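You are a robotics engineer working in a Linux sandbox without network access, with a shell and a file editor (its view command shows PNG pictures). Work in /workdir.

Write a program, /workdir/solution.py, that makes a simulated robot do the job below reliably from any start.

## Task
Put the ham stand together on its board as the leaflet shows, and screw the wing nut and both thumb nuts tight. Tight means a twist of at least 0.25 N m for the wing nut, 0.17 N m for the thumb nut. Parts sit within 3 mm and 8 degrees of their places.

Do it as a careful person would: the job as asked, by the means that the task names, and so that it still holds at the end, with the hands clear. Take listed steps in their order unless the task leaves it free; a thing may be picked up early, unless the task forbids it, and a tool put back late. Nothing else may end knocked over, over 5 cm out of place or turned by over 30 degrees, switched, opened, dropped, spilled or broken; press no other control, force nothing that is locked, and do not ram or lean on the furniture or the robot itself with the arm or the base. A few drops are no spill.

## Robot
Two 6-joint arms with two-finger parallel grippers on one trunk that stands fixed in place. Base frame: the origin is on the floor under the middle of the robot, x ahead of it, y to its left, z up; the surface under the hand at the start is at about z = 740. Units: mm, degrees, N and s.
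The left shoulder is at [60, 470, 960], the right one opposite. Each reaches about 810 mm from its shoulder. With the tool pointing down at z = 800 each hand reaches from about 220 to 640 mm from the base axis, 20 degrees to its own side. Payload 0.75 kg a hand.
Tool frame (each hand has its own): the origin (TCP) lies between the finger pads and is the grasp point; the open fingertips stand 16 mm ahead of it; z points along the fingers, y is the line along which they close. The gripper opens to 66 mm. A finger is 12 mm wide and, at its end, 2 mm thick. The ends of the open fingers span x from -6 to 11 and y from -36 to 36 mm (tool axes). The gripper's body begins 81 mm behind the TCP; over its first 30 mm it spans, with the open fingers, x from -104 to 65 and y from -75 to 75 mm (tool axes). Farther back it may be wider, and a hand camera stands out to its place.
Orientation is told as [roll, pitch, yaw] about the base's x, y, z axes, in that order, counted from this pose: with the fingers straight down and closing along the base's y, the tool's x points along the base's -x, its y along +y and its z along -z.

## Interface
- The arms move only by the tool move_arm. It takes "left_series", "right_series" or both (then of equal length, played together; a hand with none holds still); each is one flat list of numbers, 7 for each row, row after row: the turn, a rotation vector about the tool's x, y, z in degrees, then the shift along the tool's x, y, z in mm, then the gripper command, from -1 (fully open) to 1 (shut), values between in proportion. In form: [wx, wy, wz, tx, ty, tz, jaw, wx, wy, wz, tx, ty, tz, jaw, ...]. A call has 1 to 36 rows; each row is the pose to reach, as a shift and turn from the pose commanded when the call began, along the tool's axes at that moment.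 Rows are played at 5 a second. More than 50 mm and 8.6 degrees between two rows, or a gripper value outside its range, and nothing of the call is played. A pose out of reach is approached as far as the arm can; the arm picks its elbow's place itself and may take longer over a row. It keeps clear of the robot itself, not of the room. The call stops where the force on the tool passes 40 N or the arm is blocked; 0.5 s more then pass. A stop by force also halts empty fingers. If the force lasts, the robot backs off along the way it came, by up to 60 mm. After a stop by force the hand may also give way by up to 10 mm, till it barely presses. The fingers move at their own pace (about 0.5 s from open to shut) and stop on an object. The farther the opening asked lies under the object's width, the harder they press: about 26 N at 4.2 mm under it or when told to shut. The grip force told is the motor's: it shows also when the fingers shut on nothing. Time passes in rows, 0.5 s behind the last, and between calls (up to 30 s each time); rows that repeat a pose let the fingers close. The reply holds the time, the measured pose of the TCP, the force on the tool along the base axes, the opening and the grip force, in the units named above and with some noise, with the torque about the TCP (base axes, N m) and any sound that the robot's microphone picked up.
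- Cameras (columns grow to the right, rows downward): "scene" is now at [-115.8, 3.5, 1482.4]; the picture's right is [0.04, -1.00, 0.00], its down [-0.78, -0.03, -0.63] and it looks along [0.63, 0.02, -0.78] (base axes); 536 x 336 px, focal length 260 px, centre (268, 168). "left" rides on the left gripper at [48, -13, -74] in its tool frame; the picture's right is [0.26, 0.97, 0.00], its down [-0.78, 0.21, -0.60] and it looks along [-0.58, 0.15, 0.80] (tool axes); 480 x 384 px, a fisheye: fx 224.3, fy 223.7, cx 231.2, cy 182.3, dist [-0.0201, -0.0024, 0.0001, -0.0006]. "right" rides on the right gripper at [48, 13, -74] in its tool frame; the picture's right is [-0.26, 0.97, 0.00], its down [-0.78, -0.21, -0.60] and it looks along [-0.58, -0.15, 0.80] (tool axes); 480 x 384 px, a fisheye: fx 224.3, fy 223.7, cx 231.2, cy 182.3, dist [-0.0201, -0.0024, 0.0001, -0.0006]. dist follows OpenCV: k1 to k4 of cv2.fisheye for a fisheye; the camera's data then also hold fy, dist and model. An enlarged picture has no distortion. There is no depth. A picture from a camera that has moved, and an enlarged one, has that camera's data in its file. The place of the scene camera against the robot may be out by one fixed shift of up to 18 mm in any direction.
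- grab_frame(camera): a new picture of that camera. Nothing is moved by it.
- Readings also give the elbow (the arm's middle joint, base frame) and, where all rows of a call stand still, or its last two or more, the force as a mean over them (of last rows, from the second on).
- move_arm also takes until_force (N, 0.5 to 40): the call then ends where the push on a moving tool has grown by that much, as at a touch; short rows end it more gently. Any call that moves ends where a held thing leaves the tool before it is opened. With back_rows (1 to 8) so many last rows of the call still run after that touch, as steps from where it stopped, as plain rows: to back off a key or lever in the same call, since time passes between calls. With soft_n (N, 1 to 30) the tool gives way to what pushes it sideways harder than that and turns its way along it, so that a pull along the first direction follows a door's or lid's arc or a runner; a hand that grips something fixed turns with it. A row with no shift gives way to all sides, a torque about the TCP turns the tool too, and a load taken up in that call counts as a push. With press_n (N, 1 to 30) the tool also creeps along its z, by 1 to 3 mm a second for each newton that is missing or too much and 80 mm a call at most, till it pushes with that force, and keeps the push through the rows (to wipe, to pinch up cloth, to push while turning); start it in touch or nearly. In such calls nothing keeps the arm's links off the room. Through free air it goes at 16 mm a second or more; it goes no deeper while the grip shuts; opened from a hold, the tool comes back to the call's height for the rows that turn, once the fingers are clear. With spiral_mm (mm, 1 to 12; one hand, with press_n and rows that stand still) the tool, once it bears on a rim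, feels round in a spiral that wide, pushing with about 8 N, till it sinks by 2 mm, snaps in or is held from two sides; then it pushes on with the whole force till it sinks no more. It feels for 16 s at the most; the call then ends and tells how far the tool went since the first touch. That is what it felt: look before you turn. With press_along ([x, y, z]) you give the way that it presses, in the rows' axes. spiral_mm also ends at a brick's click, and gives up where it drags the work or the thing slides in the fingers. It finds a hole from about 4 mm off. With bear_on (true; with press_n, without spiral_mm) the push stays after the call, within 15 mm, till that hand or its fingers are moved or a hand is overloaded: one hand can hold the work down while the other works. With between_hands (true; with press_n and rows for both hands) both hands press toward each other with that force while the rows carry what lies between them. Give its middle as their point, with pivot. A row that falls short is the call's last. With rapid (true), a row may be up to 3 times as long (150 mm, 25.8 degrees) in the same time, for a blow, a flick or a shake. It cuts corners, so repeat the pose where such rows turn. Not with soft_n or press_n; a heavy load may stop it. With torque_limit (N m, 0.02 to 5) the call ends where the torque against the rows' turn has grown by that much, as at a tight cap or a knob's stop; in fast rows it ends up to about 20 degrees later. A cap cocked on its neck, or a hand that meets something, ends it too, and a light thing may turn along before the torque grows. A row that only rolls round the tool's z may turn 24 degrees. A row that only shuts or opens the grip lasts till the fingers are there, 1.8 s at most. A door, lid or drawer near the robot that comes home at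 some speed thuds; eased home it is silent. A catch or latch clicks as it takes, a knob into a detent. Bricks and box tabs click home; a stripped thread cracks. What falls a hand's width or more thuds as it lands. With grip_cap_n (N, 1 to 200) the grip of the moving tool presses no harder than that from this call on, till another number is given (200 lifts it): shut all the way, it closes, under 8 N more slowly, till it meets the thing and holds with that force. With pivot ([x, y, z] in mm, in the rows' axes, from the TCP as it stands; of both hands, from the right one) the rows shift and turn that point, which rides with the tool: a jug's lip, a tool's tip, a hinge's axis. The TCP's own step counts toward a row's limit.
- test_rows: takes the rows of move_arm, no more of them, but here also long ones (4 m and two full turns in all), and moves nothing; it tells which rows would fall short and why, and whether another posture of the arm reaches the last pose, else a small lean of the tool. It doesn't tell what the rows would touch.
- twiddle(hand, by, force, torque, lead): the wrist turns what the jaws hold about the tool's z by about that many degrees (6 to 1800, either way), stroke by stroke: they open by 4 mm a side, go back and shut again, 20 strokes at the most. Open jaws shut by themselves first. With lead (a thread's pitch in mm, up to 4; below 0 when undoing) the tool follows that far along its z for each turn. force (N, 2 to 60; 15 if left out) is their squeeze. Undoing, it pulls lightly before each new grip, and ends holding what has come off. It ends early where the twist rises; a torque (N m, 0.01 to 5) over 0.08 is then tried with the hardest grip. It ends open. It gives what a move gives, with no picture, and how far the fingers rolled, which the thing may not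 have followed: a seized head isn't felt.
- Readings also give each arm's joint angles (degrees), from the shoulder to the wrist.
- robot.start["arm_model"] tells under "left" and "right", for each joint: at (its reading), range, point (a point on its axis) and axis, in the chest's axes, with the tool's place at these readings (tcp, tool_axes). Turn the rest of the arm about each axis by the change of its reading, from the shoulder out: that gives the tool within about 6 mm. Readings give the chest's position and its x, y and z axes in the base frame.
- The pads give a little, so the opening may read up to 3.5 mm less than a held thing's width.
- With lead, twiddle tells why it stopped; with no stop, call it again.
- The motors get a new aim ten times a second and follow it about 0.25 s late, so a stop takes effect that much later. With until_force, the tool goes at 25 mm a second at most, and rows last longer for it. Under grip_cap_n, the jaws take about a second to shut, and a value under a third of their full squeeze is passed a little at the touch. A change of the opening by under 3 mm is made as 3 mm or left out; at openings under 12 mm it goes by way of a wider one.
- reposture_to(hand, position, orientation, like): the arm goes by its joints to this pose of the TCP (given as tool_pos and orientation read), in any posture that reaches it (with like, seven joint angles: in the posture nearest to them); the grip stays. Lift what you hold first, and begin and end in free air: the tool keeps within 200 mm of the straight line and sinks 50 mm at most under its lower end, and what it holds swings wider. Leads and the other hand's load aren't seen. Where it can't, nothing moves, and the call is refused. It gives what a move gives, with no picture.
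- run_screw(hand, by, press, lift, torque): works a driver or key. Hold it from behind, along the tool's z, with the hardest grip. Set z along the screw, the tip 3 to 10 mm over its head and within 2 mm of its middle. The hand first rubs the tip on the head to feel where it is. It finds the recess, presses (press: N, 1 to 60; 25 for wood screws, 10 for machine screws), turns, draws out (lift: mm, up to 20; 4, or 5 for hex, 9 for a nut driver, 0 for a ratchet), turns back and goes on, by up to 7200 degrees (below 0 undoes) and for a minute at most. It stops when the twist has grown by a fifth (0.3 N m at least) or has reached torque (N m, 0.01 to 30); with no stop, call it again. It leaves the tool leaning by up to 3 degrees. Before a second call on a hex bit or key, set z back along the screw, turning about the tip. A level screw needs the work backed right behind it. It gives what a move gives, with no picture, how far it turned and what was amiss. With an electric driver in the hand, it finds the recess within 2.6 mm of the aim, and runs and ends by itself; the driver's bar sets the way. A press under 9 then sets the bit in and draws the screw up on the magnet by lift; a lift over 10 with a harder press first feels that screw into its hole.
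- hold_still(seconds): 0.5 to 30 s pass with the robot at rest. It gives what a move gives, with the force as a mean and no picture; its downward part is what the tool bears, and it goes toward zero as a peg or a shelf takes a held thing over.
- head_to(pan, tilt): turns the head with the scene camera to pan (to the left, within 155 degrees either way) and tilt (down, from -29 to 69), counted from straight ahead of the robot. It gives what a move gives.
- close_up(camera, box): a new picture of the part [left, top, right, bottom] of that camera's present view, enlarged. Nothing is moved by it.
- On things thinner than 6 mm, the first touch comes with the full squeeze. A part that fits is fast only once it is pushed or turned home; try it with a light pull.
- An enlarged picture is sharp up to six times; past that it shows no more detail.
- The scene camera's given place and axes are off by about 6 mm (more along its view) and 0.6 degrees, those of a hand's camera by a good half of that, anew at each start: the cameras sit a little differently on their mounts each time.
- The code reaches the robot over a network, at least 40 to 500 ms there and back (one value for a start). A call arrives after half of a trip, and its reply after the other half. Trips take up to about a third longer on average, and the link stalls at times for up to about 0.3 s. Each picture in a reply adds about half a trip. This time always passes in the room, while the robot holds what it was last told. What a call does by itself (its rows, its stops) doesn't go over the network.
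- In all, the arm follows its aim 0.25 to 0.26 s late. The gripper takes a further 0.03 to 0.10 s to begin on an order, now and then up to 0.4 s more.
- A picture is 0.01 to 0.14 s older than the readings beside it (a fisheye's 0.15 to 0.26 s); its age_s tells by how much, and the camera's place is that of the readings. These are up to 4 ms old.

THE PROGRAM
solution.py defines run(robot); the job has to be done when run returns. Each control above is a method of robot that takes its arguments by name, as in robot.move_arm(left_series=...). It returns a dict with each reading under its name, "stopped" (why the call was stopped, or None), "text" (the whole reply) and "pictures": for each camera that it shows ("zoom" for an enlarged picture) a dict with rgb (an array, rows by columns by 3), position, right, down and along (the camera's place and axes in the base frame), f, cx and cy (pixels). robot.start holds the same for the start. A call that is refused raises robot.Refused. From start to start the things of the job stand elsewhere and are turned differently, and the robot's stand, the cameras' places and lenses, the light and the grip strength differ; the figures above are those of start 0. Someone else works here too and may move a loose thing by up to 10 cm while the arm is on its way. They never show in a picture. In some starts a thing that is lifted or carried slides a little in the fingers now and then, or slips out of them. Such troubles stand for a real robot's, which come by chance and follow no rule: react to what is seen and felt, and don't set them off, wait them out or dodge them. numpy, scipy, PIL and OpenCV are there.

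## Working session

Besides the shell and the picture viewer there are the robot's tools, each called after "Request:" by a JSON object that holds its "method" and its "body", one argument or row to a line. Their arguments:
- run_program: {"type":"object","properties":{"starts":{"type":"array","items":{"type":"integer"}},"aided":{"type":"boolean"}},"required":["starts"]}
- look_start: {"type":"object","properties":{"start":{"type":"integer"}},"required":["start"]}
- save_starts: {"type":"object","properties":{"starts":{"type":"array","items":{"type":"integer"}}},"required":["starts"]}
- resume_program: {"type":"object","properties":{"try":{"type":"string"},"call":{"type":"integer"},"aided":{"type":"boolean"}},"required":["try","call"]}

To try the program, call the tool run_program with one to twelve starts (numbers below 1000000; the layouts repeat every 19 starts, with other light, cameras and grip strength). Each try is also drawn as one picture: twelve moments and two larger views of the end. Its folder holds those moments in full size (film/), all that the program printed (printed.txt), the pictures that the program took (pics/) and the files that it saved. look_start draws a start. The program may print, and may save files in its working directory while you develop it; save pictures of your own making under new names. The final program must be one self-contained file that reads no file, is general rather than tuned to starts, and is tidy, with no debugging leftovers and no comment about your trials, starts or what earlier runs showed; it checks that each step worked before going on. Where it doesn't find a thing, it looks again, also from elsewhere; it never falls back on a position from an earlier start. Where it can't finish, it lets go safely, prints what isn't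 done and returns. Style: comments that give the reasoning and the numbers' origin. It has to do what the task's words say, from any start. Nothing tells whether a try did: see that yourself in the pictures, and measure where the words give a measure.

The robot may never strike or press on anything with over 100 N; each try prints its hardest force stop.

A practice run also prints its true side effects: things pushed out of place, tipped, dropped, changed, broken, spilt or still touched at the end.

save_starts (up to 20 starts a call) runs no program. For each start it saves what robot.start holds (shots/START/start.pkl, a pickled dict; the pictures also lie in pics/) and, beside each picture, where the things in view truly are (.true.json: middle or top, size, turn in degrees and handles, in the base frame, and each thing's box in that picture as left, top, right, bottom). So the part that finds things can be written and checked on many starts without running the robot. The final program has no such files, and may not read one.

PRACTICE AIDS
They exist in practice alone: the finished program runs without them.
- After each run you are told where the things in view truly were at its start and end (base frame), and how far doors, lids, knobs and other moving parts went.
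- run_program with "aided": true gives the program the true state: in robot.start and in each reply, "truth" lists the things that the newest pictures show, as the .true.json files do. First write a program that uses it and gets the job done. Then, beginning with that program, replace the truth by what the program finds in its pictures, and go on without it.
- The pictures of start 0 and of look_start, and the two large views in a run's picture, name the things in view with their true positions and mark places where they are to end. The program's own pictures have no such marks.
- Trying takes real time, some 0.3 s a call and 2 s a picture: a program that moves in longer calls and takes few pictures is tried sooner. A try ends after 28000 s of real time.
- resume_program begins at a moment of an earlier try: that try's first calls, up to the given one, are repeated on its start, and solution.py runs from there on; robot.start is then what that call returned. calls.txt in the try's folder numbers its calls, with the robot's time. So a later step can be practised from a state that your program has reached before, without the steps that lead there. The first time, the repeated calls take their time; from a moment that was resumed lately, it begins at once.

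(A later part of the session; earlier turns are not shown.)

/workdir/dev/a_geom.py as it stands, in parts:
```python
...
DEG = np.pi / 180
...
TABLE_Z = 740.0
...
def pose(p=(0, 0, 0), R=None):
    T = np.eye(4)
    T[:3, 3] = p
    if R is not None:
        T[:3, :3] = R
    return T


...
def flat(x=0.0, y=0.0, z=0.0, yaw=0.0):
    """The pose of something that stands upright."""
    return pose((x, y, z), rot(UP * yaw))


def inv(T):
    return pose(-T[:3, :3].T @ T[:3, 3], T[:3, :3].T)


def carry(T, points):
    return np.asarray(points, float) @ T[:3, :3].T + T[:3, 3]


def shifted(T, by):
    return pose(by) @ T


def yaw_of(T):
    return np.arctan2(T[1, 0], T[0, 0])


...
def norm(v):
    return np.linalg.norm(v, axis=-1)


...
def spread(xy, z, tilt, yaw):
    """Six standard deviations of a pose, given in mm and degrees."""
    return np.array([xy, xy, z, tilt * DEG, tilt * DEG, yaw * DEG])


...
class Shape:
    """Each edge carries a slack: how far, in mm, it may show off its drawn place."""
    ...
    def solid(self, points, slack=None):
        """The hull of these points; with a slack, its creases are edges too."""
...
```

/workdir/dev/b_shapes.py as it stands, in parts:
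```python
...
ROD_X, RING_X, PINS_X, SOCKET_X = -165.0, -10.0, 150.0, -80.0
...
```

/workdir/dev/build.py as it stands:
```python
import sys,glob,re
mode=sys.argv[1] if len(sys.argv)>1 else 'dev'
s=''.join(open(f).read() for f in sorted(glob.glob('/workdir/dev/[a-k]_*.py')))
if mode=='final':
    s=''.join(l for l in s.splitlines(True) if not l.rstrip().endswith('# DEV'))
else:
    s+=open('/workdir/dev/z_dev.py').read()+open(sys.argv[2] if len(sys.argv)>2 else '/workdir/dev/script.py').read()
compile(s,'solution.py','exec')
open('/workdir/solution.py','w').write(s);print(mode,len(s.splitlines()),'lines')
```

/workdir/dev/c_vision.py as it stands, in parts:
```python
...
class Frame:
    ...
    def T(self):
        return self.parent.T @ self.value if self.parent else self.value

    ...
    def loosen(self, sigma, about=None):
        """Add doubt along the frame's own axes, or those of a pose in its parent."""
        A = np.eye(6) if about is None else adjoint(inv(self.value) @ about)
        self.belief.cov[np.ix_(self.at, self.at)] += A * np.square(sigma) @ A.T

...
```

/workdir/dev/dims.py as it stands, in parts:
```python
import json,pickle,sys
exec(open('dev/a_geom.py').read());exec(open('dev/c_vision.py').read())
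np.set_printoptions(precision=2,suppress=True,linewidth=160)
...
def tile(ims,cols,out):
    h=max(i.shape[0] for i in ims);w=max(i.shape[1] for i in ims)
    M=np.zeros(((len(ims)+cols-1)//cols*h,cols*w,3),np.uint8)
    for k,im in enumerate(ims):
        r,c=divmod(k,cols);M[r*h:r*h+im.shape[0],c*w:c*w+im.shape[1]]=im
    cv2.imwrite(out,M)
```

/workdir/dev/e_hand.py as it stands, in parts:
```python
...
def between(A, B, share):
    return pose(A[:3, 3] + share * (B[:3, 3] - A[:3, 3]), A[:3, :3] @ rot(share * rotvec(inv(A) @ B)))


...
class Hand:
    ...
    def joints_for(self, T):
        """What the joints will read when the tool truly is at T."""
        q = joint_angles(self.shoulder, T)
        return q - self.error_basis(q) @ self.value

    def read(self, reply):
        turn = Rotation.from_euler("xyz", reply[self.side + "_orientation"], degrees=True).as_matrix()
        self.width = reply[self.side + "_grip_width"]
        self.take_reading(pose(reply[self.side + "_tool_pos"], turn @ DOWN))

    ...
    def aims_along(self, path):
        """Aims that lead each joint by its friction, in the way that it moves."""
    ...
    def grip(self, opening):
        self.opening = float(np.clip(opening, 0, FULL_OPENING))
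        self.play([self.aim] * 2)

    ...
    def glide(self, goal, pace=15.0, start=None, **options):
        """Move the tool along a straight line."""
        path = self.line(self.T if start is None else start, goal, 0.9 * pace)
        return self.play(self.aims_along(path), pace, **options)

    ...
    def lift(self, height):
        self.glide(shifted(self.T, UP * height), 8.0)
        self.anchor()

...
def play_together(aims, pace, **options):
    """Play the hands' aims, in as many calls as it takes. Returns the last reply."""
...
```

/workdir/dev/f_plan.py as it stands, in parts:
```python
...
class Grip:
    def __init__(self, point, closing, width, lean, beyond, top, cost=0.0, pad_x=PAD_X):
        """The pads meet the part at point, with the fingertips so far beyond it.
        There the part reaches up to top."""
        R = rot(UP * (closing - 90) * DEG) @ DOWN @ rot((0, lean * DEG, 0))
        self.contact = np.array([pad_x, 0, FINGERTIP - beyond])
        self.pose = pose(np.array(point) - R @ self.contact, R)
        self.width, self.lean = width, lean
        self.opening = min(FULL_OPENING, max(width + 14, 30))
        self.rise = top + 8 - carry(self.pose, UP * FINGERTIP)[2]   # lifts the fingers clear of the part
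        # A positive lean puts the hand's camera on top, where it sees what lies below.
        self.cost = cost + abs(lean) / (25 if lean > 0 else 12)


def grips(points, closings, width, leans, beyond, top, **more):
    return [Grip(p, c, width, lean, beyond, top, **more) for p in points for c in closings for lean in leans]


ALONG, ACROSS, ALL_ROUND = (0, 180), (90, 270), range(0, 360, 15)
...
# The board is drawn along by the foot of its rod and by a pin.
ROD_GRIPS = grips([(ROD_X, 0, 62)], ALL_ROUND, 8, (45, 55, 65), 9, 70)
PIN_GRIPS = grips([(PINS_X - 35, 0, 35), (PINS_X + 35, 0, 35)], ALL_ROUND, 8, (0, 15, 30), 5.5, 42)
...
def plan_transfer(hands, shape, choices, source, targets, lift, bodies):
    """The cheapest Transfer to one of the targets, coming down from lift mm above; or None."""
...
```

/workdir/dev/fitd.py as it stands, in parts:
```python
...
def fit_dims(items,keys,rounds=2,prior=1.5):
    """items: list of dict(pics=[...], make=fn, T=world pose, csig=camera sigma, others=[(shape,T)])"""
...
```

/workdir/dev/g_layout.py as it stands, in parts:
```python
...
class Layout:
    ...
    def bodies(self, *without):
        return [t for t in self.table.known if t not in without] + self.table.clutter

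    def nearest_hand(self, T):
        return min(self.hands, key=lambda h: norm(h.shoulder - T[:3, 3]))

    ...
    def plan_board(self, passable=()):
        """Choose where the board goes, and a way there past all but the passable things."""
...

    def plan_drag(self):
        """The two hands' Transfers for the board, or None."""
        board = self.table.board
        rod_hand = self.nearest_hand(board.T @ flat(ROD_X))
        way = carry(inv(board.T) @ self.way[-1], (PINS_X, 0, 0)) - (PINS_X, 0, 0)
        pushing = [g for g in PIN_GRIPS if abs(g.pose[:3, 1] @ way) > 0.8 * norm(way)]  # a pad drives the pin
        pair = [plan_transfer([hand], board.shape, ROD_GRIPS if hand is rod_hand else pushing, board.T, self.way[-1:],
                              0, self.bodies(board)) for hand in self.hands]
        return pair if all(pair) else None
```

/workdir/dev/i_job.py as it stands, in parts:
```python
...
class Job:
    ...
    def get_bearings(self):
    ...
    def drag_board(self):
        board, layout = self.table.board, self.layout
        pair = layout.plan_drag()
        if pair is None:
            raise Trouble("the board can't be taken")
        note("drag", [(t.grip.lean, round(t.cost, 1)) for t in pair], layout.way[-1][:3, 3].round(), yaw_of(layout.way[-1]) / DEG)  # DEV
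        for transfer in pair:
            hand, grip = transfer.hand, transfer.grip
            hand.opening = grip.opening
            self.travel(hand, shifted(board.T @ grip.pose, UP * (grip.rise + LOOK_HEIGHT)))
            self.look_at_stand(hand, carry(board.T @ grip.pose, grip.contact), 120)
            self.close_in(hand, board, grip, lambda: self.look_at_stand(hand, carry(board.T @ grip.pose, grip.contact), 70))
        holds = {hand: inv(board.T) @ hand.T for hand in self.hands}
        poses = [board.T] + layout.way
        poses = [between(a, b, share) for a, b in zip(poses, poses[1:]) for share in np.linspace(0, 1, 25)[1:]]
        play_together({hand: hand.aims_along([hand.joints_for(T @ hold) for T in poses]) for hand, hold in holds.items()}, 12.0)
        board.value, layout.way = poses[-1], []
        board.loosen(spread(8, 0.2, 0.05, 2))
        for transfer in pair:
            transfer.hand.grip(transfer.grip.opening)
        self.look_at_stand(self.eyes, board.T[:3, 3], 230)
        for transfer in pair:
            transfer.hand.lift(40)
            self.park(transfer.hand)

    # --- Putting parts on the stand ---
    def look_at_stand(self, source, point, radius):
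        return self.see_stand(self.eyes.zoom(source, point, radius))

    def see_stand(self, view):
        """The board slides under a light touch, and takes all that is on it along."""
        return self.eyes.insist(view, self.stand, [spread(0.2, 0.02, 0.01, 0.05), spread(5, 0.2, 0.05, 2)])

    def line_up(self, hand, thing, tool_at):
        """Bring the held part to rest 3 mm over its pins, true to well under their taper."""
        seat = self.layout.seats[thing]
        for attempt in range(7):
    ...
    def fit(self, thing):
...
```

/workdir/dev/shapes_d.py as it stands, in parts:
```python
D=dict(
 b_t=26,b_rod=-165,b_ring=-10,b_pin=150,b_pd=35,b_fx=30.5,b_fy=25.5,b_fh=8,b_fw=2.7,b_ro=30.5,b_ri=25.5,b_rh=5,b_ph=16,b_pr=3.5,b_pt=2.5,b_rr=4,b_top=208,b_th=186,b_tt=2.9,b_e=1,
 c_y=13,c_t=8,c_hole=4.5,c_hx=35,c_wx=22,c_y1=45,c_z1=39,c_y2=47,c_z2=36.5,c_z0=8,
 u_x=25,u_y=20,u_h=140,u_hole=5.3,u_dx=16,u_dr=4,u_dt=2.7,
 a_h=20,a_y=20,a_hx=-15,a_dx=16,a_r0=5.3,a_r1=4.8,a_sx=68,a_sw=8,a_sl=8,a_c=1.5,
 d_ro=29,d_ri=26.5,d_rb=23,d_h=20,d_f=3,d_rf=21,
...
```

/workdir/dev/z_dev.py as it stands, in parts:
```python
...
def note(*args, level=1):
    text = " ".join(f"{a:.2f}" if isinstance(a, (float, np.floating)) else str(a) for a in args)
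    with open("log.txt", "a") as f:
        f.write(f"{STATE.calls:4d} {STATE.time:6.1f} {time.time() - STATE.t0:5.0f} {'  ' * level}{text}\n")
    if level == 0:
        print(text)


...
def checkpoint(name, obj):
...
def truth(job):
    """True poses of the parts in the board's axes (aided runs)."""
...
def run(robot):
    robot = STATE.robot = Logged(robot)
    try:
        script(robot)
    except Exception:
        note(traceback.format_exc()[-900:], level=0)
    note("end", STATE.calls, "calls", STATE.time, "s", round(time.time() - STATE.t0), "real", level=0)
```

View /workdir/runs/016_start3/m.jpg

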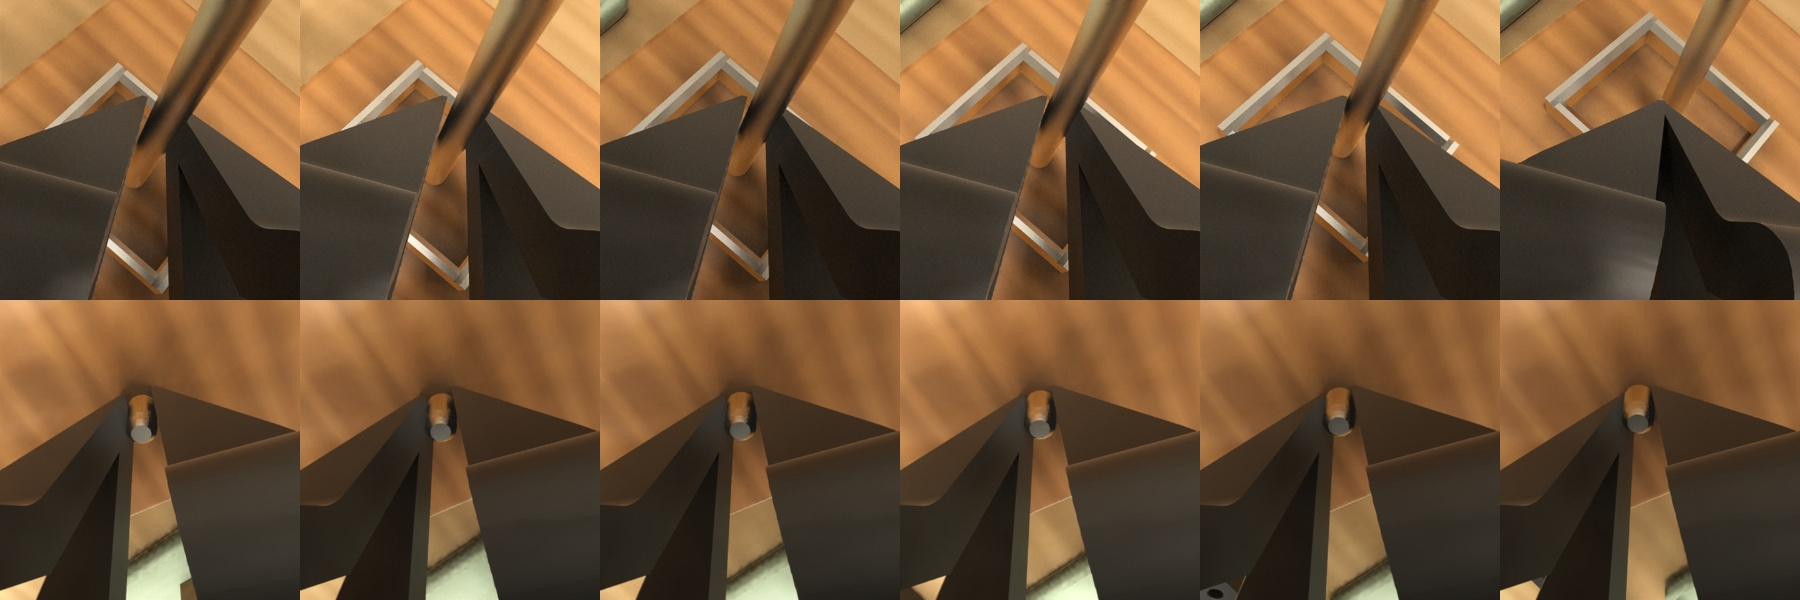

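```bash
cd /workdir
python3 - <<'E'
p='dev/f_plan.py';s=open(p).read()
s=s.replace("ALL_ROUND, 8, (45, 55, 65), 9, 70)","ALL_ROUND, 8, (45, 55, 65, -45, -55), 17, 70)")
open(p,'w').write(s)
p='dev/g_layout.py';s=open(p).read()
a=s.index("    def plan_drag")
s=s[:a]+'''    def plan_drag(self):
        """The two hands' Transfers for the next leg of the board's way, or None.
        A pin creeps along the pads under a steady pull, so the jaws close along its way."""
        board, goal = self.table.board, self.way[0]
        rod_hand, pair = self.nearest_hand(board.T @ flat(ROD_X)), []
        for hand in self.hands:
            x, choices = (ROD_X, ROD_GRIPS) if hand is rod_hand else (PINS_X, PIN_GRIPS)
            way = carry(inv(board.T) @ goal, (x, 0, 0)) - (x, 0, 0)
            choices = [g.dearer(12 * (1 - abs(g.pose[:3, 1] @ way) / norm(way))) for g in choices]
            pair.append(plan_transfer([hand], board.shape, choices, board.T, [goal], 0, self.bodies(board)))
        return pair if all(pair) else None
'''
open(p,'w').write(s)
p='dev/f_plan.py';s=open(p).read()
s=s.replace('''(25 if lean > 0 else 12)
''','''(25 if lean > 0 else 12)

    def dearer(self, by):
        twin = copy.copy(self)
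        twin.cost += by
        return twin
''')
open(p,'w').write(s)
p='dev/a_geom.py';s=open(p).read()
s="import copy\n"+s
open(p,'w').write(s)
p='dev/i_job.py';s=open(p).read()
a=s.index("        holds = {hand");b=s.index("    # --- Putting parts")
s=s[:a]+'''        holds = {hand: inv(board.T) @ hand.T for hand in self.hands}
        poses = [between(board.T, layout.way[0], share) for share in np.linspace(0, 1, 17)[1:]]
        try:
            play_together({hand: hand.aims_along([hand.joints_for(T @ hold) for T in poses])
                           for hand, hold in holds.items()}, 16.0)
            layout.way.pop(0)
        except Stopped:
            pass    # a pin got away: what is left of this leg is done with a new grip
        # The board now lies where the two grips have got to.
        was, now = (np.array([T[:3, 3] for T in ends]) for ends in (holds.values(), [h.T for h in self.hands]))
        turn = flat(yaw=np.arctan2(*(now[1] - now[0])[1::-1]) - np.arctan2(*(was[1] - was[0])[1::-1]))
        board.value = shifted(turn, np.r_[(now - carry(turn, was)).mean(0)[:2], TABLE_Z])
        board.loosen(spread(7, 0.2, 0.05, 2))
        for transfer in pair:
            hand = transfer.hand
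            hand.glide(hand.T)      # ease the pull off before letting go
            hand.grip(transfer.grip.opening)
        for transfer in pair:
            transfer.hand.lift(35)
            self.look_at_stand(transfer.hand, carry(board.T @ transfer.grip.pose, transfer.grip.contact), 120)
        self.look_at_stand(self.eyes, board.T[:3, 3], 230)
        note("dragged", board.T[:3, 3], yaw_of(board.T) / DEG)  # DEV

'''+s[b:]
s=s.replace('note("drag", [(t.grip.lean, round(t.cost, 1)) for t in pair], layout.way[-1][:3, 3].round(), yaw_of(layout.way[-1]) / DEG)','note("drag", [(t.grip.lean, round(float(t.cost), 1)) for t in pair], layout.way[0][:3, 3].round(), yaw_of(layout.way[0]) / DEG)')
open(p,'w').write(s)
p='dev/z_dev.py';s=open(p).read()
s=s.replace("note(traceback.format_exc()[-900:], level=0)","note(traceback.format_exc()); print(' | '.join(l.strip() for l in traceback.format_exc().splitlines() if 'File' in l or ':' in l)[-400:])")
open(p,'w').write(s)
E
cat > dev/script.py <<'E'
def script(robot):
    job = Job(robot); t = job.table
    job.get_bearings(); checkpoint("bearings", job)
    job.layout.plan_board()
    for _ in range(4):
        if job.layout.way: job.drag_board()
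    for th in (t.cradle, t.dish, t.upright, t.arm):
        checkpoint(th.name, job); job.fit(th); truth(job)
    checkpoint("wing", job)
E
python3 dev/build.py
```

```text
dev 1979 lines
```

Request:
{"method": "run_program", "body": {
  "starts": [0,3],
  "aided": true
}}

```text
start 0: the program ran to its end; ended at 248 s after 118 calls; force stops 0; side effects: none; picture: runs/017_start0/film.png
truly, at the start (base frame, mm): ham stand board middle [524.0, -22.0, 844.0], turned -89.0 degrees; hip cradle middle [501.0, -389.0, 765.0], turned -91.0 degrees; drip dish middle [522.0, 312.0, 756.0], turned 92.0 degrees; dark upright middle [480.0, 446.0, 822.0], turned 76.0 degrees; stand arm middle [414.0, 368.0, 756.0], turned -86.0 degrees; hoof yoke middle [493.0, -315.0, 800.0], turned -90.0 degrees; clamp bar middle [318.0, -270.0, 746.0], turned -117.0 degrees; wing nut middle [489.0, 383.0, 756.0], turned 114.0 degrees; thumb nut middle [338.0, -369.0, 746.0], turned 136.0 degrees; thumb nut middle [486.0, -464.0, 752.0], turned -86.0 degrees; yoke tray middle [468.0, -390.0, 753.0], turned -90.0 degrees; upright tray middle [465.0, 362.0, 746.0], turned -86.0 degrees
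truly, at the end (base frame, mm): ham stand board middle [387.0, -4.0, 844.0], turned -76.0 degrees; hip cradle middle [422.0, -149.0, 789.0], turned 103.0 degrees; drip dish middle [483.0, 303.0, 756.0], turned 86.0 degrees; dark upright middle [480.0, 446.0, 822.0], turned 76.0 degrees; stand arm middle [414.0, 368.0, 756.0], turned -86.0 degrees; hoof yoke middle [493.0, -315.0, 800.0], turned -90.0 degrees; clamp bar middle [318.0, -270.0, 746.0], turned -117.0 degrees; wing nut middle [489.0, 383.0, 756.0], turned 114.0 degrees; thumb nut middle [338.0, -369.0, 746.0], turned 136.0 degrees; thumb nut middle [486.0, -464.0, 752.0], turned -86.0 degrees; upright tray middle [465.0, 362.0, 746.0], turned -86.0 degrees; yellow t-shirt middle [741.0, 468.0, 777.0], its own corners (two of the hem, then the upper outer ends) [[738.0, 472.0, 769.0], [747.0, 463.0, 746.0], [762.0, 537.0, 746.0], [752.0, 388.0, 766.0]], the middle of its top edge [803.0, 472.0, 750.0], 21% lying open; white wash basket middle [748.0, 475.0, 780.0], turned 0.0 degrees; ham stand leaflet middle [780.0, -17.0, 873.0], turned -101.0 degrees
on.py", line 1978, in script | File "solution.py", line 1833, in fit | File "solution.py", line 1810, in bring | transfer = self.fetch(thing, lambda: self.layout.plan_step(thing, thing.T)) | File "solution.py", line 1682, in fetch | self.close_in(hand, thing, grip, lambda: self.eyes.look_at(hand, thing)) | File "solution.py", line 1668, in close_in | <run_path>.Trouble: the grip on the dish failed
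end 118 calls 247.70 s 348 real

start 3: the program ran to its end; ended at 333 s after 174 calls; force stops 0; side effects: ham arm is still touched; picture: runs/017_start3/film.png
truly, at the start (base frame, mm): ham stand board middle [512.0, -5.0, 844.0], turned -92.0 degrees; hip cradle middle [522.0, -425.0, 765.0], turned -77.0 degrees; drip dish middle [478.0, 288.0, 756.0], turned -89.0 degrees; dark upright middle [488.0, 391.0, 822.0], turned -80.0 degrees; stand arm middle [382.0, 372.0, 756.0], turned -89.0 degrees; hoof yoke middle [485.0, -306.0, 800.0], turned -77.0 degrees; clamp bar middle [317.0, -282.0, 746.0], turned -98.0 degrees; wing nut middle [433.0, 358.0, 756.0], turned 116.0 degrees; thumb nut middle [313.0, -427.0, 746.0], turned -16.0 degrees; thumb nut middle [445.0, -452.0, 752.0], turned 87.0 degrees; upright tray middle [432.0, 362.0, 746.0], turned -89.0 degrees
truly, at the end (base frame, mm): ham stand board middle [348.0, 6.0, 844.0], turned -88.0 degrees; hip cradle middle [353.0, -143.0, 789.0], turned -88.0 degrees; drip dish middle [349.0, 16.0, 780.0], turned -177.0 degrees; dark upright middle [343.0, 171.0, 846.0], turned 92.0 degrees; stand arm middle [343.0, 155.0, 969.0], turned -89.0 degrees; hoof yoke middle [485.0, -306.0, 800.0], turned -77.0 degrees; clamp bar middle [317.0, -282.0, 746.0], turned -98.0 degrees; wing nut middle [433.0, 358.0, 756.0], turned 116.0 degrees; thumb nut middle [313.0, -427.0, 746.0], turned -16.0 degrees; thumb nut middle [445.0, -452.0, 752.0], turned 87.0 degrees; upright tray middle [432.0, 362.0, 746.0], turned -89.0 degrees
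truly, parts that move: right hall console drawer slides from 0 (shut) to 125 (open) mm: 0 at the start, 0 to 0 on the way, 0 at the end
Traceback (most recent call last): | File "solution.py", line 1965, in run | File "solution.py", line 1978, in script | File "solution.py", line 1835, in fit | File "solution.py", line 1818, in slide_on | File "solution.py", line 1793, in line_up | <run_path>.Trouble: the stand is out of sight
end 174 calls 332.80 s 478 real
```

```bash
cd /workdir; cat > dev/lg.sh <<'E'
#!/bin/bash
# lg.sh run from-pattern : compact log
awk -v p="$2" 'f||$0~p{f=1;print}' /workdir/runs/$1/log.txt | grep -E '^ *[0-9]+ +[0-9.]+ +[0-9]+ ' | grep -v "${3:-@@@}" | sed -E 's/^ *([0-9]+) +[0-9.]+ +[0-9]+ +/\1 /; s/\[ +/[/g; s/ +/ /g; s/ \]/]/g' | cut -c1-150
E
chmod +x dev/lg.sh; dev/lg.sh 017_start3 'dragged' 'travel'; echo; dev/lg.sh 017_start0 'fetch dish' travel
```

```text
61 dragged [346.89 4.57 740.12] -88.26
61 checkpoint cradle 61
61 fetch cradle right lean 12 w 44 cost 3.70 [516. -425. 746.] to [351. -145. 766.]
65 v20 right 0.74 cradle:398:0.74 moved [4.25 0.65]
66 arrive right [0.5 4.6 -0.9] 0.55
67 arrive right [0.4 -0.3 1.6] 0.22
68 v21 right 0.76 cradle:360:0.76 moved [0.42 0.11]
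69 arrive right [-0.8 -0.1 -0.6] 0.14
70 arrive right [-0.7 -0.3 -0.6] 0.45
71 arrive right [0.7 0.8 0.7] 0.28
72 v22 right 0.79 cradle:318:0.79 moved [0.54 0.13]
73 arrive right [-0.3 0.3 0.3] 0.23
74 v23 right 0.80 cradle:341:0.80 moved [0.17 0.06]
74 grasp cradle miss [-0.58 -0.43 0.24] 0.27
75 width 43.40 of 44
77 v24 right 0.87 cradle:271:0.87 moved [0.32 0.39]
77 in hand [-21.1 0.1 18.9]
79 v25 right 0.76 cradle:104:0.76 moved [0.26 0.48]
79 in hand [-21.3 0.1 18.7]
79 v26 right 0.77 board:87:0.77 moved [1.08 0.1]
80 v27 scene 0.90 cradle:138:0.81 board:122:0.99 moved [1.44 0.84]
80 line up cradle [0.57 -1.3 12.43] miss 5.95 doubt 0.58
81 arrive right [2.2 -1.9 1.7] 0.24
82 arrive right [-0.1 0.5 -0.5] 0.23
83 arrive right [-0. 0.1 0.4] 0.18
84 v28 right 0.78 cradle:103:0.78 moved [0.23 0.5]
84 in hand [-21.1 0.1 18.6]
84 v29 right 0.75 board:92:0.75 moved [0.23 0.05]
85 v30 scene 0.88 cradle:139:0.79 board:128:0.99 moved [0.4 0.56]
85 line up cradle [-0.25 0.19 3.48] miss 0.40 doubt 0.52
86 entered cradle [-0.61 0.42 7.32] of 15.70
87 touch 10.32 6.98
88 touch 13.32 7.28
88 down cradle [-0.98 0.81 0.05]
91 v31 right 0.79 board:64:0.90 cradle:254:0.76 moved [0.69 0.1]
92 v32 scene 0.83 board:188:0.97 cradle:229:0.71 moved [0.16 0.03]
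92 fitted cradle [-1.06 0.67 -0.22] [-0.15 0.42 0.1]
93 TRUTH board [348.0, 6.0, 844.0] -88.00
93 TRUTH hip cradle [149.1 -0.2 49.] 0.00 {'tilt': 0, 'foot_top_z': [770.0, 808.0]}
93 checkpoint dish 93
93 fetch dish left lean 12 w 58 cost 2.00 [474. 284. 746.] to [346. 13. 767.]
96 v33 left 1.00 dish:382:1.00 moved [4.96 0.44]
97 arrive left [0.2 -0.1 -0.5] 0.36
98 v34 left 1.00 dish:413:1.00 moved [0.39 0.05]
99 arrive left [-0.2 0.5 -0.1] 0.19
100 v35 left 1.00 dish:409:1.00 moved [0.22 0.06]
101 arrive left [-0.7 0.4 -0.2] 0.33
102 arrive left [0. -0.1 -0.9] 0.26
103 v36 left 0.99 dish:416:0.99 moved [0.15 0.04]
103 grasp dish miss [-0.12 0.22 -0.81] 0.25
104 width 55.10 of 58
106 v37 left 0.97 dish:360:0.97 moved [0.22 0.3]
106 in hand [-0.5 0.2 24.2]
108 v38 left 0.94 dish:177:0.94 moved [0.08 0.05]
108 in hand [-0.6 0.2 24.2]
108 v39 left 0.83 board:73:0.89 cradle:13:0.49 moved [1.09 0.5]
109 v40 scene 0.86 dish:20:0.60 board:234:0.91 cradle:141:0.81 moved [0.81 0.14]
109 line up dish [2.45 1.46 11.54] miss 6.23 doubt 0.36
110 arrive left [1. 0.2 -0.] 0.21
111 arrive left [1.1 0.3 -0.2] 0.34
112 arrive left [1. 0.2 -0.9] 0.18
113 arrive left [-0.5 0.1 -0.] 0.06
114 v41 left 0.87 dish:177:0.87 moved [0.05 0.05]
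114 in hand [-0.5 0.2 24.1]
114 v42 left 0.93 board:89:0.93 moved [0.94 0.1]
115 v43 scene 0.87 dish:22:0.80 board:214:0.94 cradle:149:0.78 moved [0.52 0.85]
115 line up dish [-0.13 0.54 3.23] miss 0.58 doubt 0.33
116 entered dish [-0.04 0.71 1.08] of 6.30
117 touch 4.08 0.11
117 down dish [0.31 1.26 0.98]
120 v44 left 0.94 board:118:0.91 dish:220:0.95 moved [1.11 0.08]
121 v45 scene 0.88 board:222:0.93 cradle:149:0.79 dish:42:0.94 moved [0.04 0.01]
121 fitted dish [0.44 1.06 0.9] [-0.75 -0.93 0.12]
122 TRUTH board [348.0, 6.0, 844.0] -88.00
122 TRUTH hip cradle [149.1 -0.2 49.] 0.00 {'tilt': 0, 'foot_top_z': [770.0, 808.0]}
122 TRUTH drip dish [-10. 1.3 40.] -89.00 {'tilt': 0, 'foot_top_z': [770.0, 790.0]}
122 checkpoint upright 122
122 fetch upright left lean 0 w 40 cost 0.80 [490. 390. 745.] to [342. 169. 767.]
126 v46 left 0.96 upright:439:0.96 moved [3.22 1.46]
127 arrive left [-0.9 0.1 -0.9] 0.20
128 v47 left 0.96 upright:484:0.96 moved [0.51 0.02]
129 arrive left [-0.1 -0.6 -0.] 0.22
130 v48 left 0.95 upright:431:0.95 moved [0.56 0.06]
130 grasp upright miss [-0.66 -0.03 -0.29] 0.26
131 width 39.80 of 40
133 v49 left 0.96 upright:478:0.96 moved [0.39 0.31]
133 in hand [3.1 -0.3 123.1]
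136 v50 left 0.90 upright:148:0.90 moved [0.42 0.13]
136 in hand [2.7 -0.1 123.]
136 v51 left 0.74 board:17:0.74 moved [1.55 0.14]
137 v52 scene 0.88 upright:132:0.96 board:182:0.86 dish:103:0.83 moved [1.82 0.25]
137 line up upright [2.16 0.63 11.53] miss 5.59 doubt 0.82
138 arrive left [-1.1 -1.2 0.9] 0.37
139 arrive left [-0.8 0.6 0.2] 0.04
140 arrive left [-0.6 0.5 -0.3] 0.14
141 arrive left [0.2 -0.8 0.9] 0.15
142 v53 left 0.91 upright:148:0.91 moved [0.14 0.03]
142 in hand [2.5 0. 123.]
142 v54 left 0.74 board:16:0.74 moved [0.51 0.06]
143 v55 scene 0.88 upright:132:0.99 board:182:0.83 dish:105:0.85 moved [0.6 0.08]
143 line up upright [0.61 -0.66 3.63] miss 0.86 doubt 0.76
144 arrive left [-0.5 0.2 0.1] 0.13
145 arrive left [0.3 -1.2 -0.1] 0.28
146 arrive left [0.5 0.2 0.4] 0.23
147 arrive left [0.1 0.6 -0.7] 0.29
148 v56 left 0.91 upright:148:0.91 moved [0.13 0.03]
148 in hand [2.4 0.1 123.1]
148 v57 left 0.73 board:16:0.73 moved [0.15 0.03]
149 v58 scene 0.90 upright:135:0.98 board:177:0.87 dish:104:0.84 moved [0.5 0.07]
149 line up upright [-0.36 0.6 2.06] miss 1.06 doubt 0.73
150 arrive left [-0.8 -0.1 -0.2] 0.10
151 arrive left [0. -0.5 0.2] 0.15
152 v59 left 0.91 upright:148:0.91 moved [0.18 0.06]
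152 in hand [2.3 0.2 123.1]
152 v60 left 0.71 board:16:0.71 moved [0.24 0.03]
153 v61 scene 0.88 upright:132:0.99 board:182:0.83 dish:106:0.85 moved [0.43 0.06]
153 line up upright [0.07 -0.11 3.] miss 0.19 doubt 0.71
154 entered upright [0.19 0.39 174.42] of 182
155 lowered upright [0.84 2.34 17.94]
156 touch 20.94 9.33
156 down upright [2.54 3.59 8.62]
159 v62 left 0.67 board:151:0.82 dish:122:0.73 upright:290:0.57 moved [1.6 0.56]
160 v63 scene 0.83 board:133:0.96 dish:50:0.95 upright:216:0.72 moved [0.15 0.07]
160 fitted upright [-0.06 0.79 5.45] [0.13 -0.09 0.38]
161 TRUTH board [348.0, 6.0, 844.0] -88.00
161 TRUTH hip cradle [149.1 -0.2 49.] 0.00 {'tilt': 0, 'foot_top_z': [770.0, 808.0]}
161 TRUTH drip dish [-10. 1.3 40.] -89.00 {'tilt': 0, 'foot_top_z': [770.0, 790.0]}
161 TRUTH dark upright [-165.1 0.8 106.] 0.00 {'tilt': 0, 'foot_top_z': [770.0, 922.0]}
161 checkpoint arm 161
161 fetch arm left lean 0 w 40 cost 3.20 [382. 369. 746.] to [342. 153. 908.]
164 v64 left 1.00 arm:197:1.00 moved [1.06 0.3]
165 arrive left [0.7 1.1 1.2] 0.37
166 v65 left 0.98 arm:192:0.98 moved [0.28 0.02]
167 arrive left [0.9 2. -0.4] 0.46
168 arrive left [-0.4 -0.2 1.] 0.32
169 v66 left 0.98 arm:168:0.98 moved [0.15 0.11]
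169 grasp arm miss [-0.28 -0.05 1.26] 0.25
170 width 39.60 of 40
172 v67 left 0.91 arm:162:0.91 moved [0.28 0.3]
172 in hand [3.2 0.2 19.6]
174 v68 left 0.94 arm:109:0.94 moved [0.08 0.07]
174 in hand [3.2 0.3 19.5]
174 v69 left 0.00 board:9:0.97 moved [1.32 0.19]
174 v70 left 0.00 board:9:1.00 moved [1.17 0.24]
174 Traceback (most recent call last):
174 end 174 calls 332.80 s 478 real

104 fetch dish left lean 12 w 58 cost 2.40 [522. 307. 746.] to [385. 1. 767.]
108 v36 left 1.00 dish:386:1.00 moved [6.54 0.68]
109 arrive left [0.3 1.3 0.1] 0.45
110 v37 left 1.00 dish:430:1.00 moved [0.63 0.09]
111 arrive left [-0.3 2. 0.3] 0.48
112 arrive left [0.9 -1.5 0.1] 0.43
113 arrive left [0.7 -0.2 0.4] 0.09
114 v38 left 0.05 dish:422:0.05 moved [0.36 0.05]
114 v39 left 0.12 dish:367:0.12 moved [13.58 0.65]
115 arrive left [0.5 -1.7 0.2] 0.34
116 arrive left [-0.1 0.2 0.7] 0.24
117 v40 left 0.06 dish:420:0.06 moved [0.41 0.06]
117 v41 left 0.19 dish:370:0.19 moved [19.4 4.43]
117 grasp dish miss [-0.51 0.18 0.53] 0.27
118 width 0.00 of 58
118 Traceback (most recent call last):
118 end 118 calls 247.70 s 348 real
```

```bash
cd /workdir; cat > dev/vs.py <<'E'
import sys,cv2,numpy as np
run=sys.argv[1];cols=int(sys.argv[2]);H=int(sys.argv[3]);ims=[cv2.imread(f'/workdir/runs/{run}/v{int(n):03d}.jpg') for n in sys.argv[4:]]
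ims=[cv2.resize(i,(int(i.shape[1]*H/i.shape[0]),H),interpolation=cv2.INTER_AREA) for i in ims]
rows=[np.hstack(ims[k:k+cols]) for k in range(0,len(ims),cols)];W=max(r.shape[1] for r in rows)
cv2.imwrite('/tmp/m.jpg',np.vstack([np.pad(r,((0,0),(0,W-r.shape[1]),(0,0))) for r in rows]),[1,92])
E
python3 dev/vs.py 017_start3 3 500 31 44 52 62 69 63
```

```text
(no output)
```

View /tmp/m.jpg

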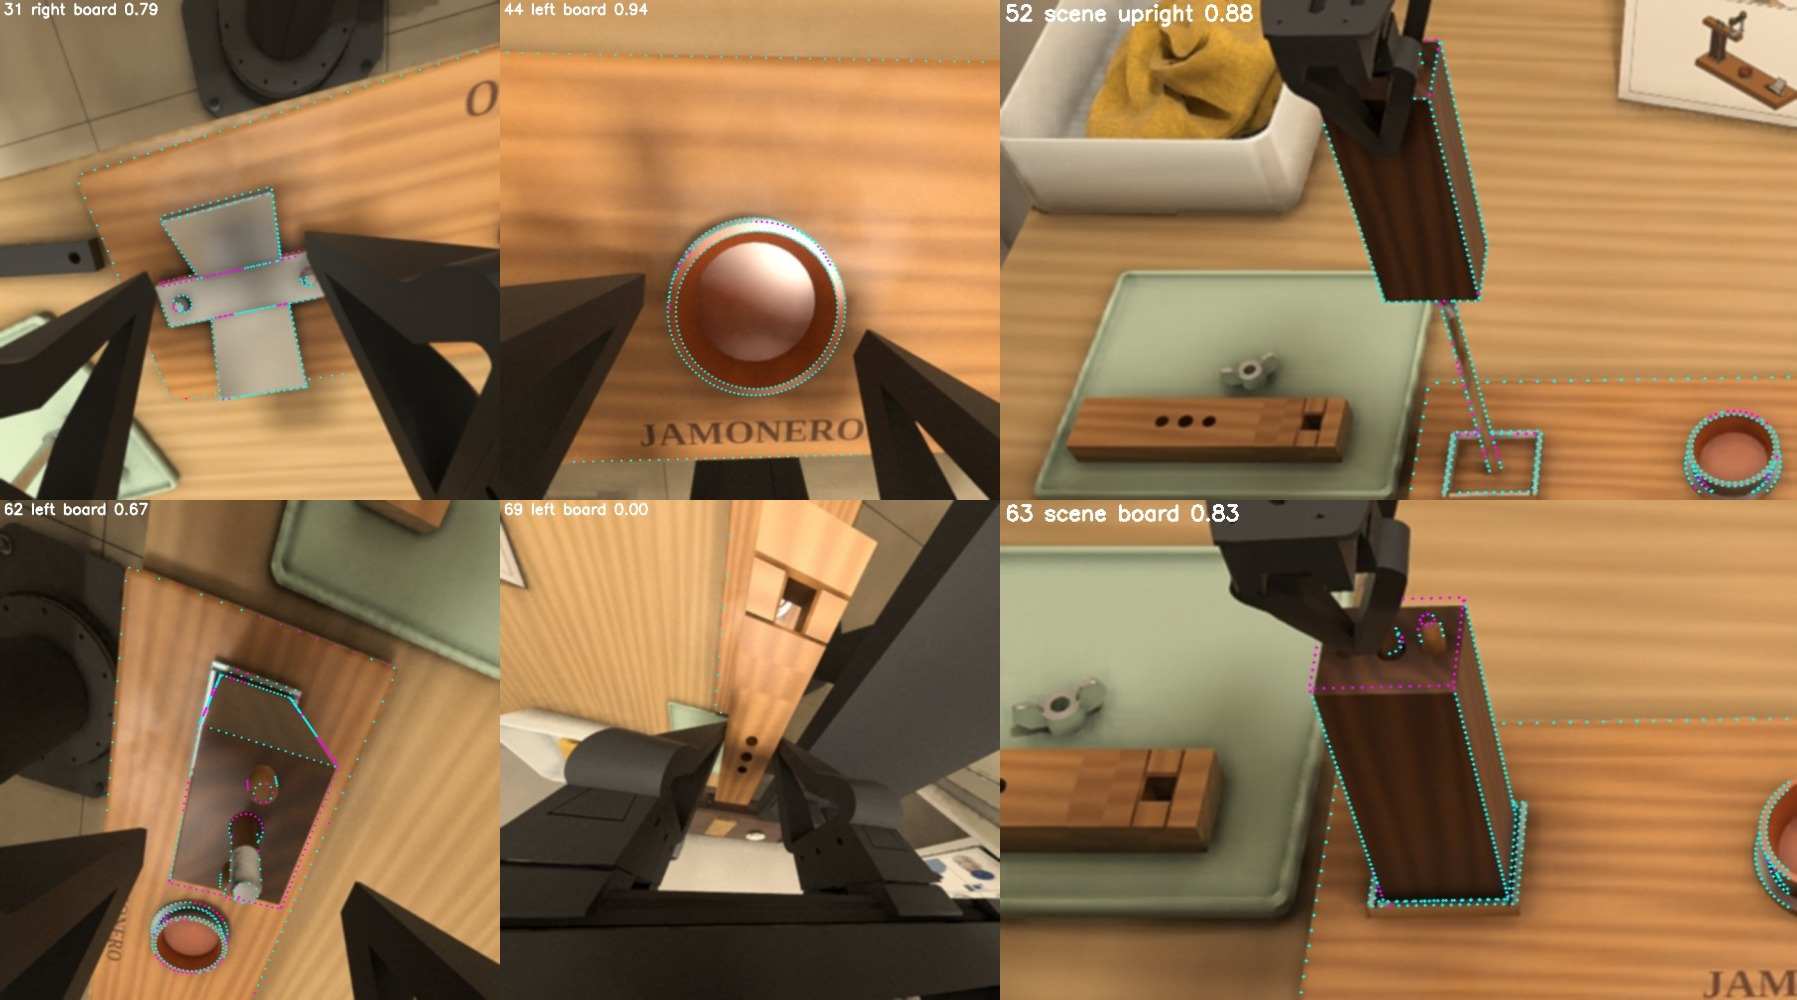

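```bash
cd /workdir; cat dev/fitd.py; ls runs/017_start3/pics | head -30 | tr '\n' ' '; ls runs/017_start3/pics | wc -l; cat runs/017_start3/pics/013*.json
```

```text
exec(open('dev/dims.py').read());exec(open('dev/shapes_d.py').read())
from scipy.optimize import least_squares
from scipy.spatial import cKDTree
def fit_dims(items,keys,rounds=2,prior=1.5):
    """items: list of dict(pics=[...], make=fn, T=world pose, csig=camera sigma, others=[(shape,T)])"""
    for rnd in range(rounds):
        data=[];ims=[]
        for it in items:
            b=Belief();cam=Frame(b,it.get('C',camera_pose(it['pics'][0])),it['csig'] if 'C' not in it else spread(1,1,.5,.5))
            th=Thing(b,it['make'](),it['T'],spread(.01,.01,.01,.01))
            oth=[]
            for sh,T in it.get('others',[]):
                o=Thing(b,sh,inv(camera_pose(it['pics'][0]))@T,spread(.01,.01,.01,.01),cam);o.veil=4;oth.append(o)
            views=[View(p,cam) for p in it['pics']]
            S=fit_edges(b,views,[th],[th]+oth);it['C']=cam.T
            obs=[]
            for s in S:
                s.linearise();off,st=s.view.crossings(s.uv,s.normals,6);m=st*np.exp(-.5*(off/(3 if rnd==0 else 1.5))**2);k=m.argmax(1);i=np.arange(len(k));ok=m[i,k]>.2
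                obs.append((s.view,s.points[ok],s.tangents[ok],(s.uv+off[i,k][:,None]*s.normals)[ok],s.normals[ok],s.noise[ok]))
            data.append((it,inv(cam.T)@th.T,obs));ims+=[draw(v,S,1.3) for v in views]
            it['sup']=[round(float(s.support),2) for s in S]
        if not keys: break
        x0=np.array([D[k] for k in keys],float)
        def res(x):
            for k,v in zip(keys,x): D[k]=v
            out=[(x[:len(keys)]-x0)/prior*.3]
            for n,(it,T,obs) in enumerate(data):
                d=x[len(keys)+6*n:][:6];T2=T@pose(d[:3],rot(d[3:]/100));out.append(d*.1)
                P,Tn,_=it['make']().edges(inv(T2)[:3,3],0.5);tr=cKDTree(np.c_[P,3*abs(Tn)])
                for view,pts,tg,uv,nr,noise in obs:
                    _,j=tr.query(np.c_[pts,3*abs(tg)]);q=P[j]+Tn[j]*((pts-P[j])*Tn[j]).sum(1)[:,None]
                    out.append(((view.pixels(carry(T2,q))-uv)*nr).sum(1)/noise)
            return np.concatenate(out)
        r=least_squares(lambda x:res(x+np.r_[x0,np.zeros(6*len(data))]-10),np.ones(len(keys)+6*len(data))*10,loss='soft_l1',diff_step=5e-3,max_nfev=8)
        x=r.x-10+np.r_[x0,np.zeros(6*len(data))];res(x)
        sd=np.sqrt(np.diag(np.linalg.inv(r.jac.T@r.jac)))
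        for n,(it,T,obs) in enumerate(data):
            d=x[len(keys)+6*n:][:6];it['C']=it['T']@inv(T@pose(d[:3],rot(d[3:]/100)))
    if keys: print(' '.join(f'{k}={D[k]:.2f}({s:.1f})' for k,s in zip(keys,sd)))
    print([it['sup'] for it in items])
    return ims
MOUNT={'left':pose([47.5,-13.3,-74.3],rot(np.radians([-31.14,-23.94,72.42]))),'right':pose([48,13.5,-74],rot(np.radians([-25.68,-33.33,100.82])))}
def bigf():
    s=Shape()
    for k in (-1,1): s.solid([(m*(6+d*.2),k*(33+o),16-d) for m in (-1,1) for d in (0,70) for o in (0,2+d*.4)])
    return s
def hand(names,make,T,side,run='005_start1'):
    pics=[load(f'runs/{run}/pics/{n:03d}_zoom') for n in names]
    return dict(pics=pics,make=make,T=T,csig=spread(8,6,2.5,2.5),others=[(bigf(),camera_pose(pics[0])@inv(MOUNT[side]))])
def scene(names,make,T,run):
    return dict(pics=[load(f'runs/{run}/pics/{n:03d}_zoom') for n in names],make=make,T=T,csig=spread(10,10,.6,.6))
000_left.json 000_left.png 000_right.json 000_right.png 000_scene.json 000_scene.png 002_scene.json 002_scene.png 007_scene.json 007_scene.png 008_zoom.json 008_zoom.png 009_zoom.json 009_zoom.png 010_zoom.json 010_zoom.png 011_zoom.json 011_zoom.png 012_zoom.json 012_zoom.png 013_zoom.json 013_zoom.png 016_zoom.json 016_zoom.png 018_zoom.json 018_zoom.png 020_zoom.json 020_zoom.png 022_zoom.json 022_zoom.png 148
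{"position": [-117.1, 0.2, 1480.8], "right": [0.0016, -1.0, 0.0], "down": [-0.7874, -0.0013, -0.6165], "along": [0.6165, 0.001, -0.7874], "f": 746.8, "cx": -242.8, "cy": 54.5, "age_s": 0.05}
```

```bash
cd /workdir; cat dev/shapes_d.py | head -40; ls runs/017_start3/pics/*zoom.png | xargs -n1 basename | cut -c1-3 | tr '\n' ' '; dev/lg.sh 017_start3 'v1 ' | head -42 | grep ' v[0-9]'
```

```text
D=dict(
 b_t=26,b_rod=-165,b_ring=-10,b_pin=150,b_pd=35,b_fx=30.5,b_fy=25.5,b_fh=8,b_fw=2.7,b_ro=30.5,b_ri=25.5,b_rh=5,b_ph=16,b_pr=3.5,b_pt=2.5,b_rr=4,b_top=208,b_th=186,b_tt=2.9,b_e=1,
 c_y=13,c_t=8,c_hole=4.5,c_hx=35,c_wx=22,c_y1=45,c_z1=39,c_y2=47,c_z2=36.5,c_z0=8,
 u_x=25,u_y=20,u_h=140,u_hole=5.3,u_dx=16,u_dr=4,u_dt=2.7,
 a_h=20,a_y=20,a_hx=-15,a_dx=16,a_r0=5.3,a_r1=4.8,a_sx=68,a_sw=8,a_sl=8,a_c=1.5,
 d_ro=29,d_ri=26.5,d_rb=23,d_h=20,d_f=3,d_rf=21,
 y_z0=18,y_z1=26,y_x=8,y_y=42,y_p=35,y_pr=6,y_sh=80,y_sr=3,y_tt=2.1,y_top=104,
 k_hx=35,k_r=4,k_y=10,k_h=12,
 n_r=12,n_h=12,n_hole=3.3,
 w_rb=8.5,w_rt=7.5,w_h=12,w_hole=4.2,w_t=1.6,w_x=20.5,w_z=20,w_x1=14,w_z1=16,w_z2=9,w_z3=3,w_x2=16,
 f_tip=16,f_x=5,f_s=0.17,f_t=1.5,f_o=0.35,f_gap=0,
 t_z=12,t_hx=-75,t_hy=25,t_hw=17,t_hl=17,t_hz=26)
def board():
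    s=Shape();t=D['b_t'];e=D['b_e']
    s.box((-220+e,220-e),(-75+e,75-e),(2,t-e),1.0)
    x,fx,fy,fh,fw=D['b_rod'],D['b_fx'],D['b_fy'],D['b_fh'],D['b_fw']
    s.rectangle((x-fx,x+fx),(-fy,fy),t+fh);s.rectangle((x-fx+fw,x+fx-fw),(-fy+fw,fy-fw),t+fh,0.3)
    s.circle(D['b_ring'],0,t+D['b_rh'],D['b_ro']);s.circle(D['b_ring'],0,t+D['b_rh'],D['b_ri'])
    for k in (-1,1):
        s.post(D['b_pin']+k*D['b_pd'],0,(t,t+D['b_ph']-2),D['b_pr']);s.circle(D['b_pin']+k*D['b_pd'],0,t+D['b_ph'],D['b_pt'])
    s.post(x,0,(t,D['b_top']-3),D['b_rr']);s.circle(x,0,D['b_top'],D['b_tt'])
    return s
def cradle():
    s=Shape();y,t=D['c_y'],D['c_t']
    s.box((-47,47),(-y,y),(0,t),0.1)
    for k in (-1,1):
        s.circle(k*D['c_hx'],0,t,D['c_hole'])
        s.solid([(x,k*a,b) for x in (-D['c_wx'],D['c_wx']) for a,b in ((y,D['c_z0']),(D['c_y1'],D['c_z1']),(D['c_y2'],D['c_z2']),(y+D['c_y2']-D['c_y1'],D['c_z0']+D['c_z2']-D['c_z1']))],0.15)
    return s
def upright():
    s=Shape();h=D['u_h'];s.box((-D['u_x'],D['u_x']),(-D['u_y'],D['u_y']),(0,h),0.15);s.circle(0,0,h,D['u_hole'])
    for k in (-1,1): s.post(k*D['u_dx'],0,(h,150),D['u_dr']);s.circle(k*D['u_dx'],0,152,D['u_dt'])
    return s
def arm():
    s=Shape();h=D['a_h'];s.box((-90,90),(-D['a_y'],D['a_y']),(0,h),0.1)
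    s.circle(D['a_hx'],0,h,D['a_r0'])
    for k in (-1,1): s.circle(D['a_hx']+k*D['a_dx'],0,h,D['a_r1'])
    x,w,l=D['a_sx'],D['a_sw'],D['a_sl']
    s.rectangle((x-w,x+w),(-l,l),h)
    return s
008 009 010 011 012 013 016 018 020 022 025 030 032 034 036 039 043 046 049 053 056 062 071 074 075 080 084 089 092 095 098 099 103 104 111 112 117 119 121 125 128 131 132 137 138 144 145 151 153 155 158 162 163 168 169 175 176 179 180 187 188 192 194 198 201 203 13 v1 left 0.80 board:255:0.80 moved [18.12 2.68]
15 v2 left 0.97 fingers:62:0.97 moved [2.39 0.2]
17 v3 left 0.99 fingers:162:0.99 moved [0.21 0.22]
19 v4 left 0.99 fingers:86:0.99 moved [0.01 0.02]
21 v5 left 0.81 board:259:0.81 moved [2.47 0.36]
24 v6 right 0.84 board:207:0.84 moved [13.85 3.5]
26 v7 right 1.00 fingers:66:1.00 moved [3.24 0.13]
28 v8 right 1.00 fingers:158:1.00 moved [0.1 0.11]
30 v9 right 1.00 fingers:86:1.00 moved [0.04 0.04]
32 v10 right 0.79 board:273:0.79 moved [1.42 0.67]
35 v11 left 0.87 board:81:0.87 moved [1.55 0.55]
38 v12 left 0.96 board:161:0.96 moved [0.73 0.25]
40 v13 left 0.83 board:80:0.83 moved [0.11 0.03]
43 v14 right 0.66 board:119:0.66 moved [0.93 0.33]
46 v15 right 0.90 board:81:0.90 moved [0.85 0.16]
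50 v16 right 0.64 board:130:0.64 moved [0.97 0.2]
58 v17 left 0.69 board:55:0.69 moved [2.11 0.44]
60 v18 right 0.77 board:89:0.77 moved [1.06 0.14]
61 v19 scene 0.87 board:175:0.87 moved [0.7 0.17]
```

```bash
cd /workdir; export OMP_NUM_THREADS=1 OPENBLAS_NUM_THREADS=1; cat > /tmp/a.py <<'E'
exec(open('dev/fitd.py').read())
def bigf():
    s=Shape()
    for k in (-1,1): s.solid([(4+m*(8+d*.3),k*(o),18-d) for m in (-1,1) for d in (0,70) for o in (10,37+d*.5)])
    return s
print({k:v for k,v in D.items() if k[0]=='b'})
D['b_t']=30
T3=flat(512,-5,740,-92*DEG);T0=flat(524,-22,740,-89*DEG)
items=[hand([n],board,T,s,run) for run,T,ns in (('017_start3',T3,(16,25,30,39,43)),('017_start0',T0,(16,25,30,39,43))) for n,s in zip(ns,'left left right right left'.split())]
for it in items: it['csig']=spread(10,8,3,3)
ims=fit_dims(items,'b_t b_fx b_fy b_fh b_ro b_ri b_rh b_ph b_pin b_pd b_ring b_e'.split(),rounds=3,prior=3)
tile([cv2.resize(i,(440,440)) for i in ims[:8]],4,'/tmp/m.png')
E
python3 /tmp/a.py
```

```text
{'b_t': 26, 'b_rod': -165, 'b_ring': -10, 'b_pin': 150, 'b_pd': 35, 'b_fx': 29.5, 'b_fy': 24.5, 'b_fh': 10.5, 'b_fw': 2.1, 'b_ro': 30.9, 'b_ri': 26, 'b_rh': 6.3, 'b_ph': 15.7, 'b_pr': 3.9, 'b_pt': 2.45, 'b_rr': 3.9, 'b_top': 208, 'b_th': 186, 'b_tt': 2.9, 'b_e': 1}
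b_t=29.05(0.3) b_fx=29.75(0.1) b_fy=24.80(0.1) b_fh=11.35(0.2) b_ro=30.96(0.0) b_ri=26.13(0.0) b_rh=6.68(0.2) b_ph=15.71(0.3) b_pin=150.03(0.2) b_pd=35.14(0.1) b_ring=-10.23(0.2) b_e=0.48(0.1)
[[0.86], [0.93], [0.89], [0.87], [0.35], [0.75], [0.92], [0.92], [0.91], [0.33]]
```

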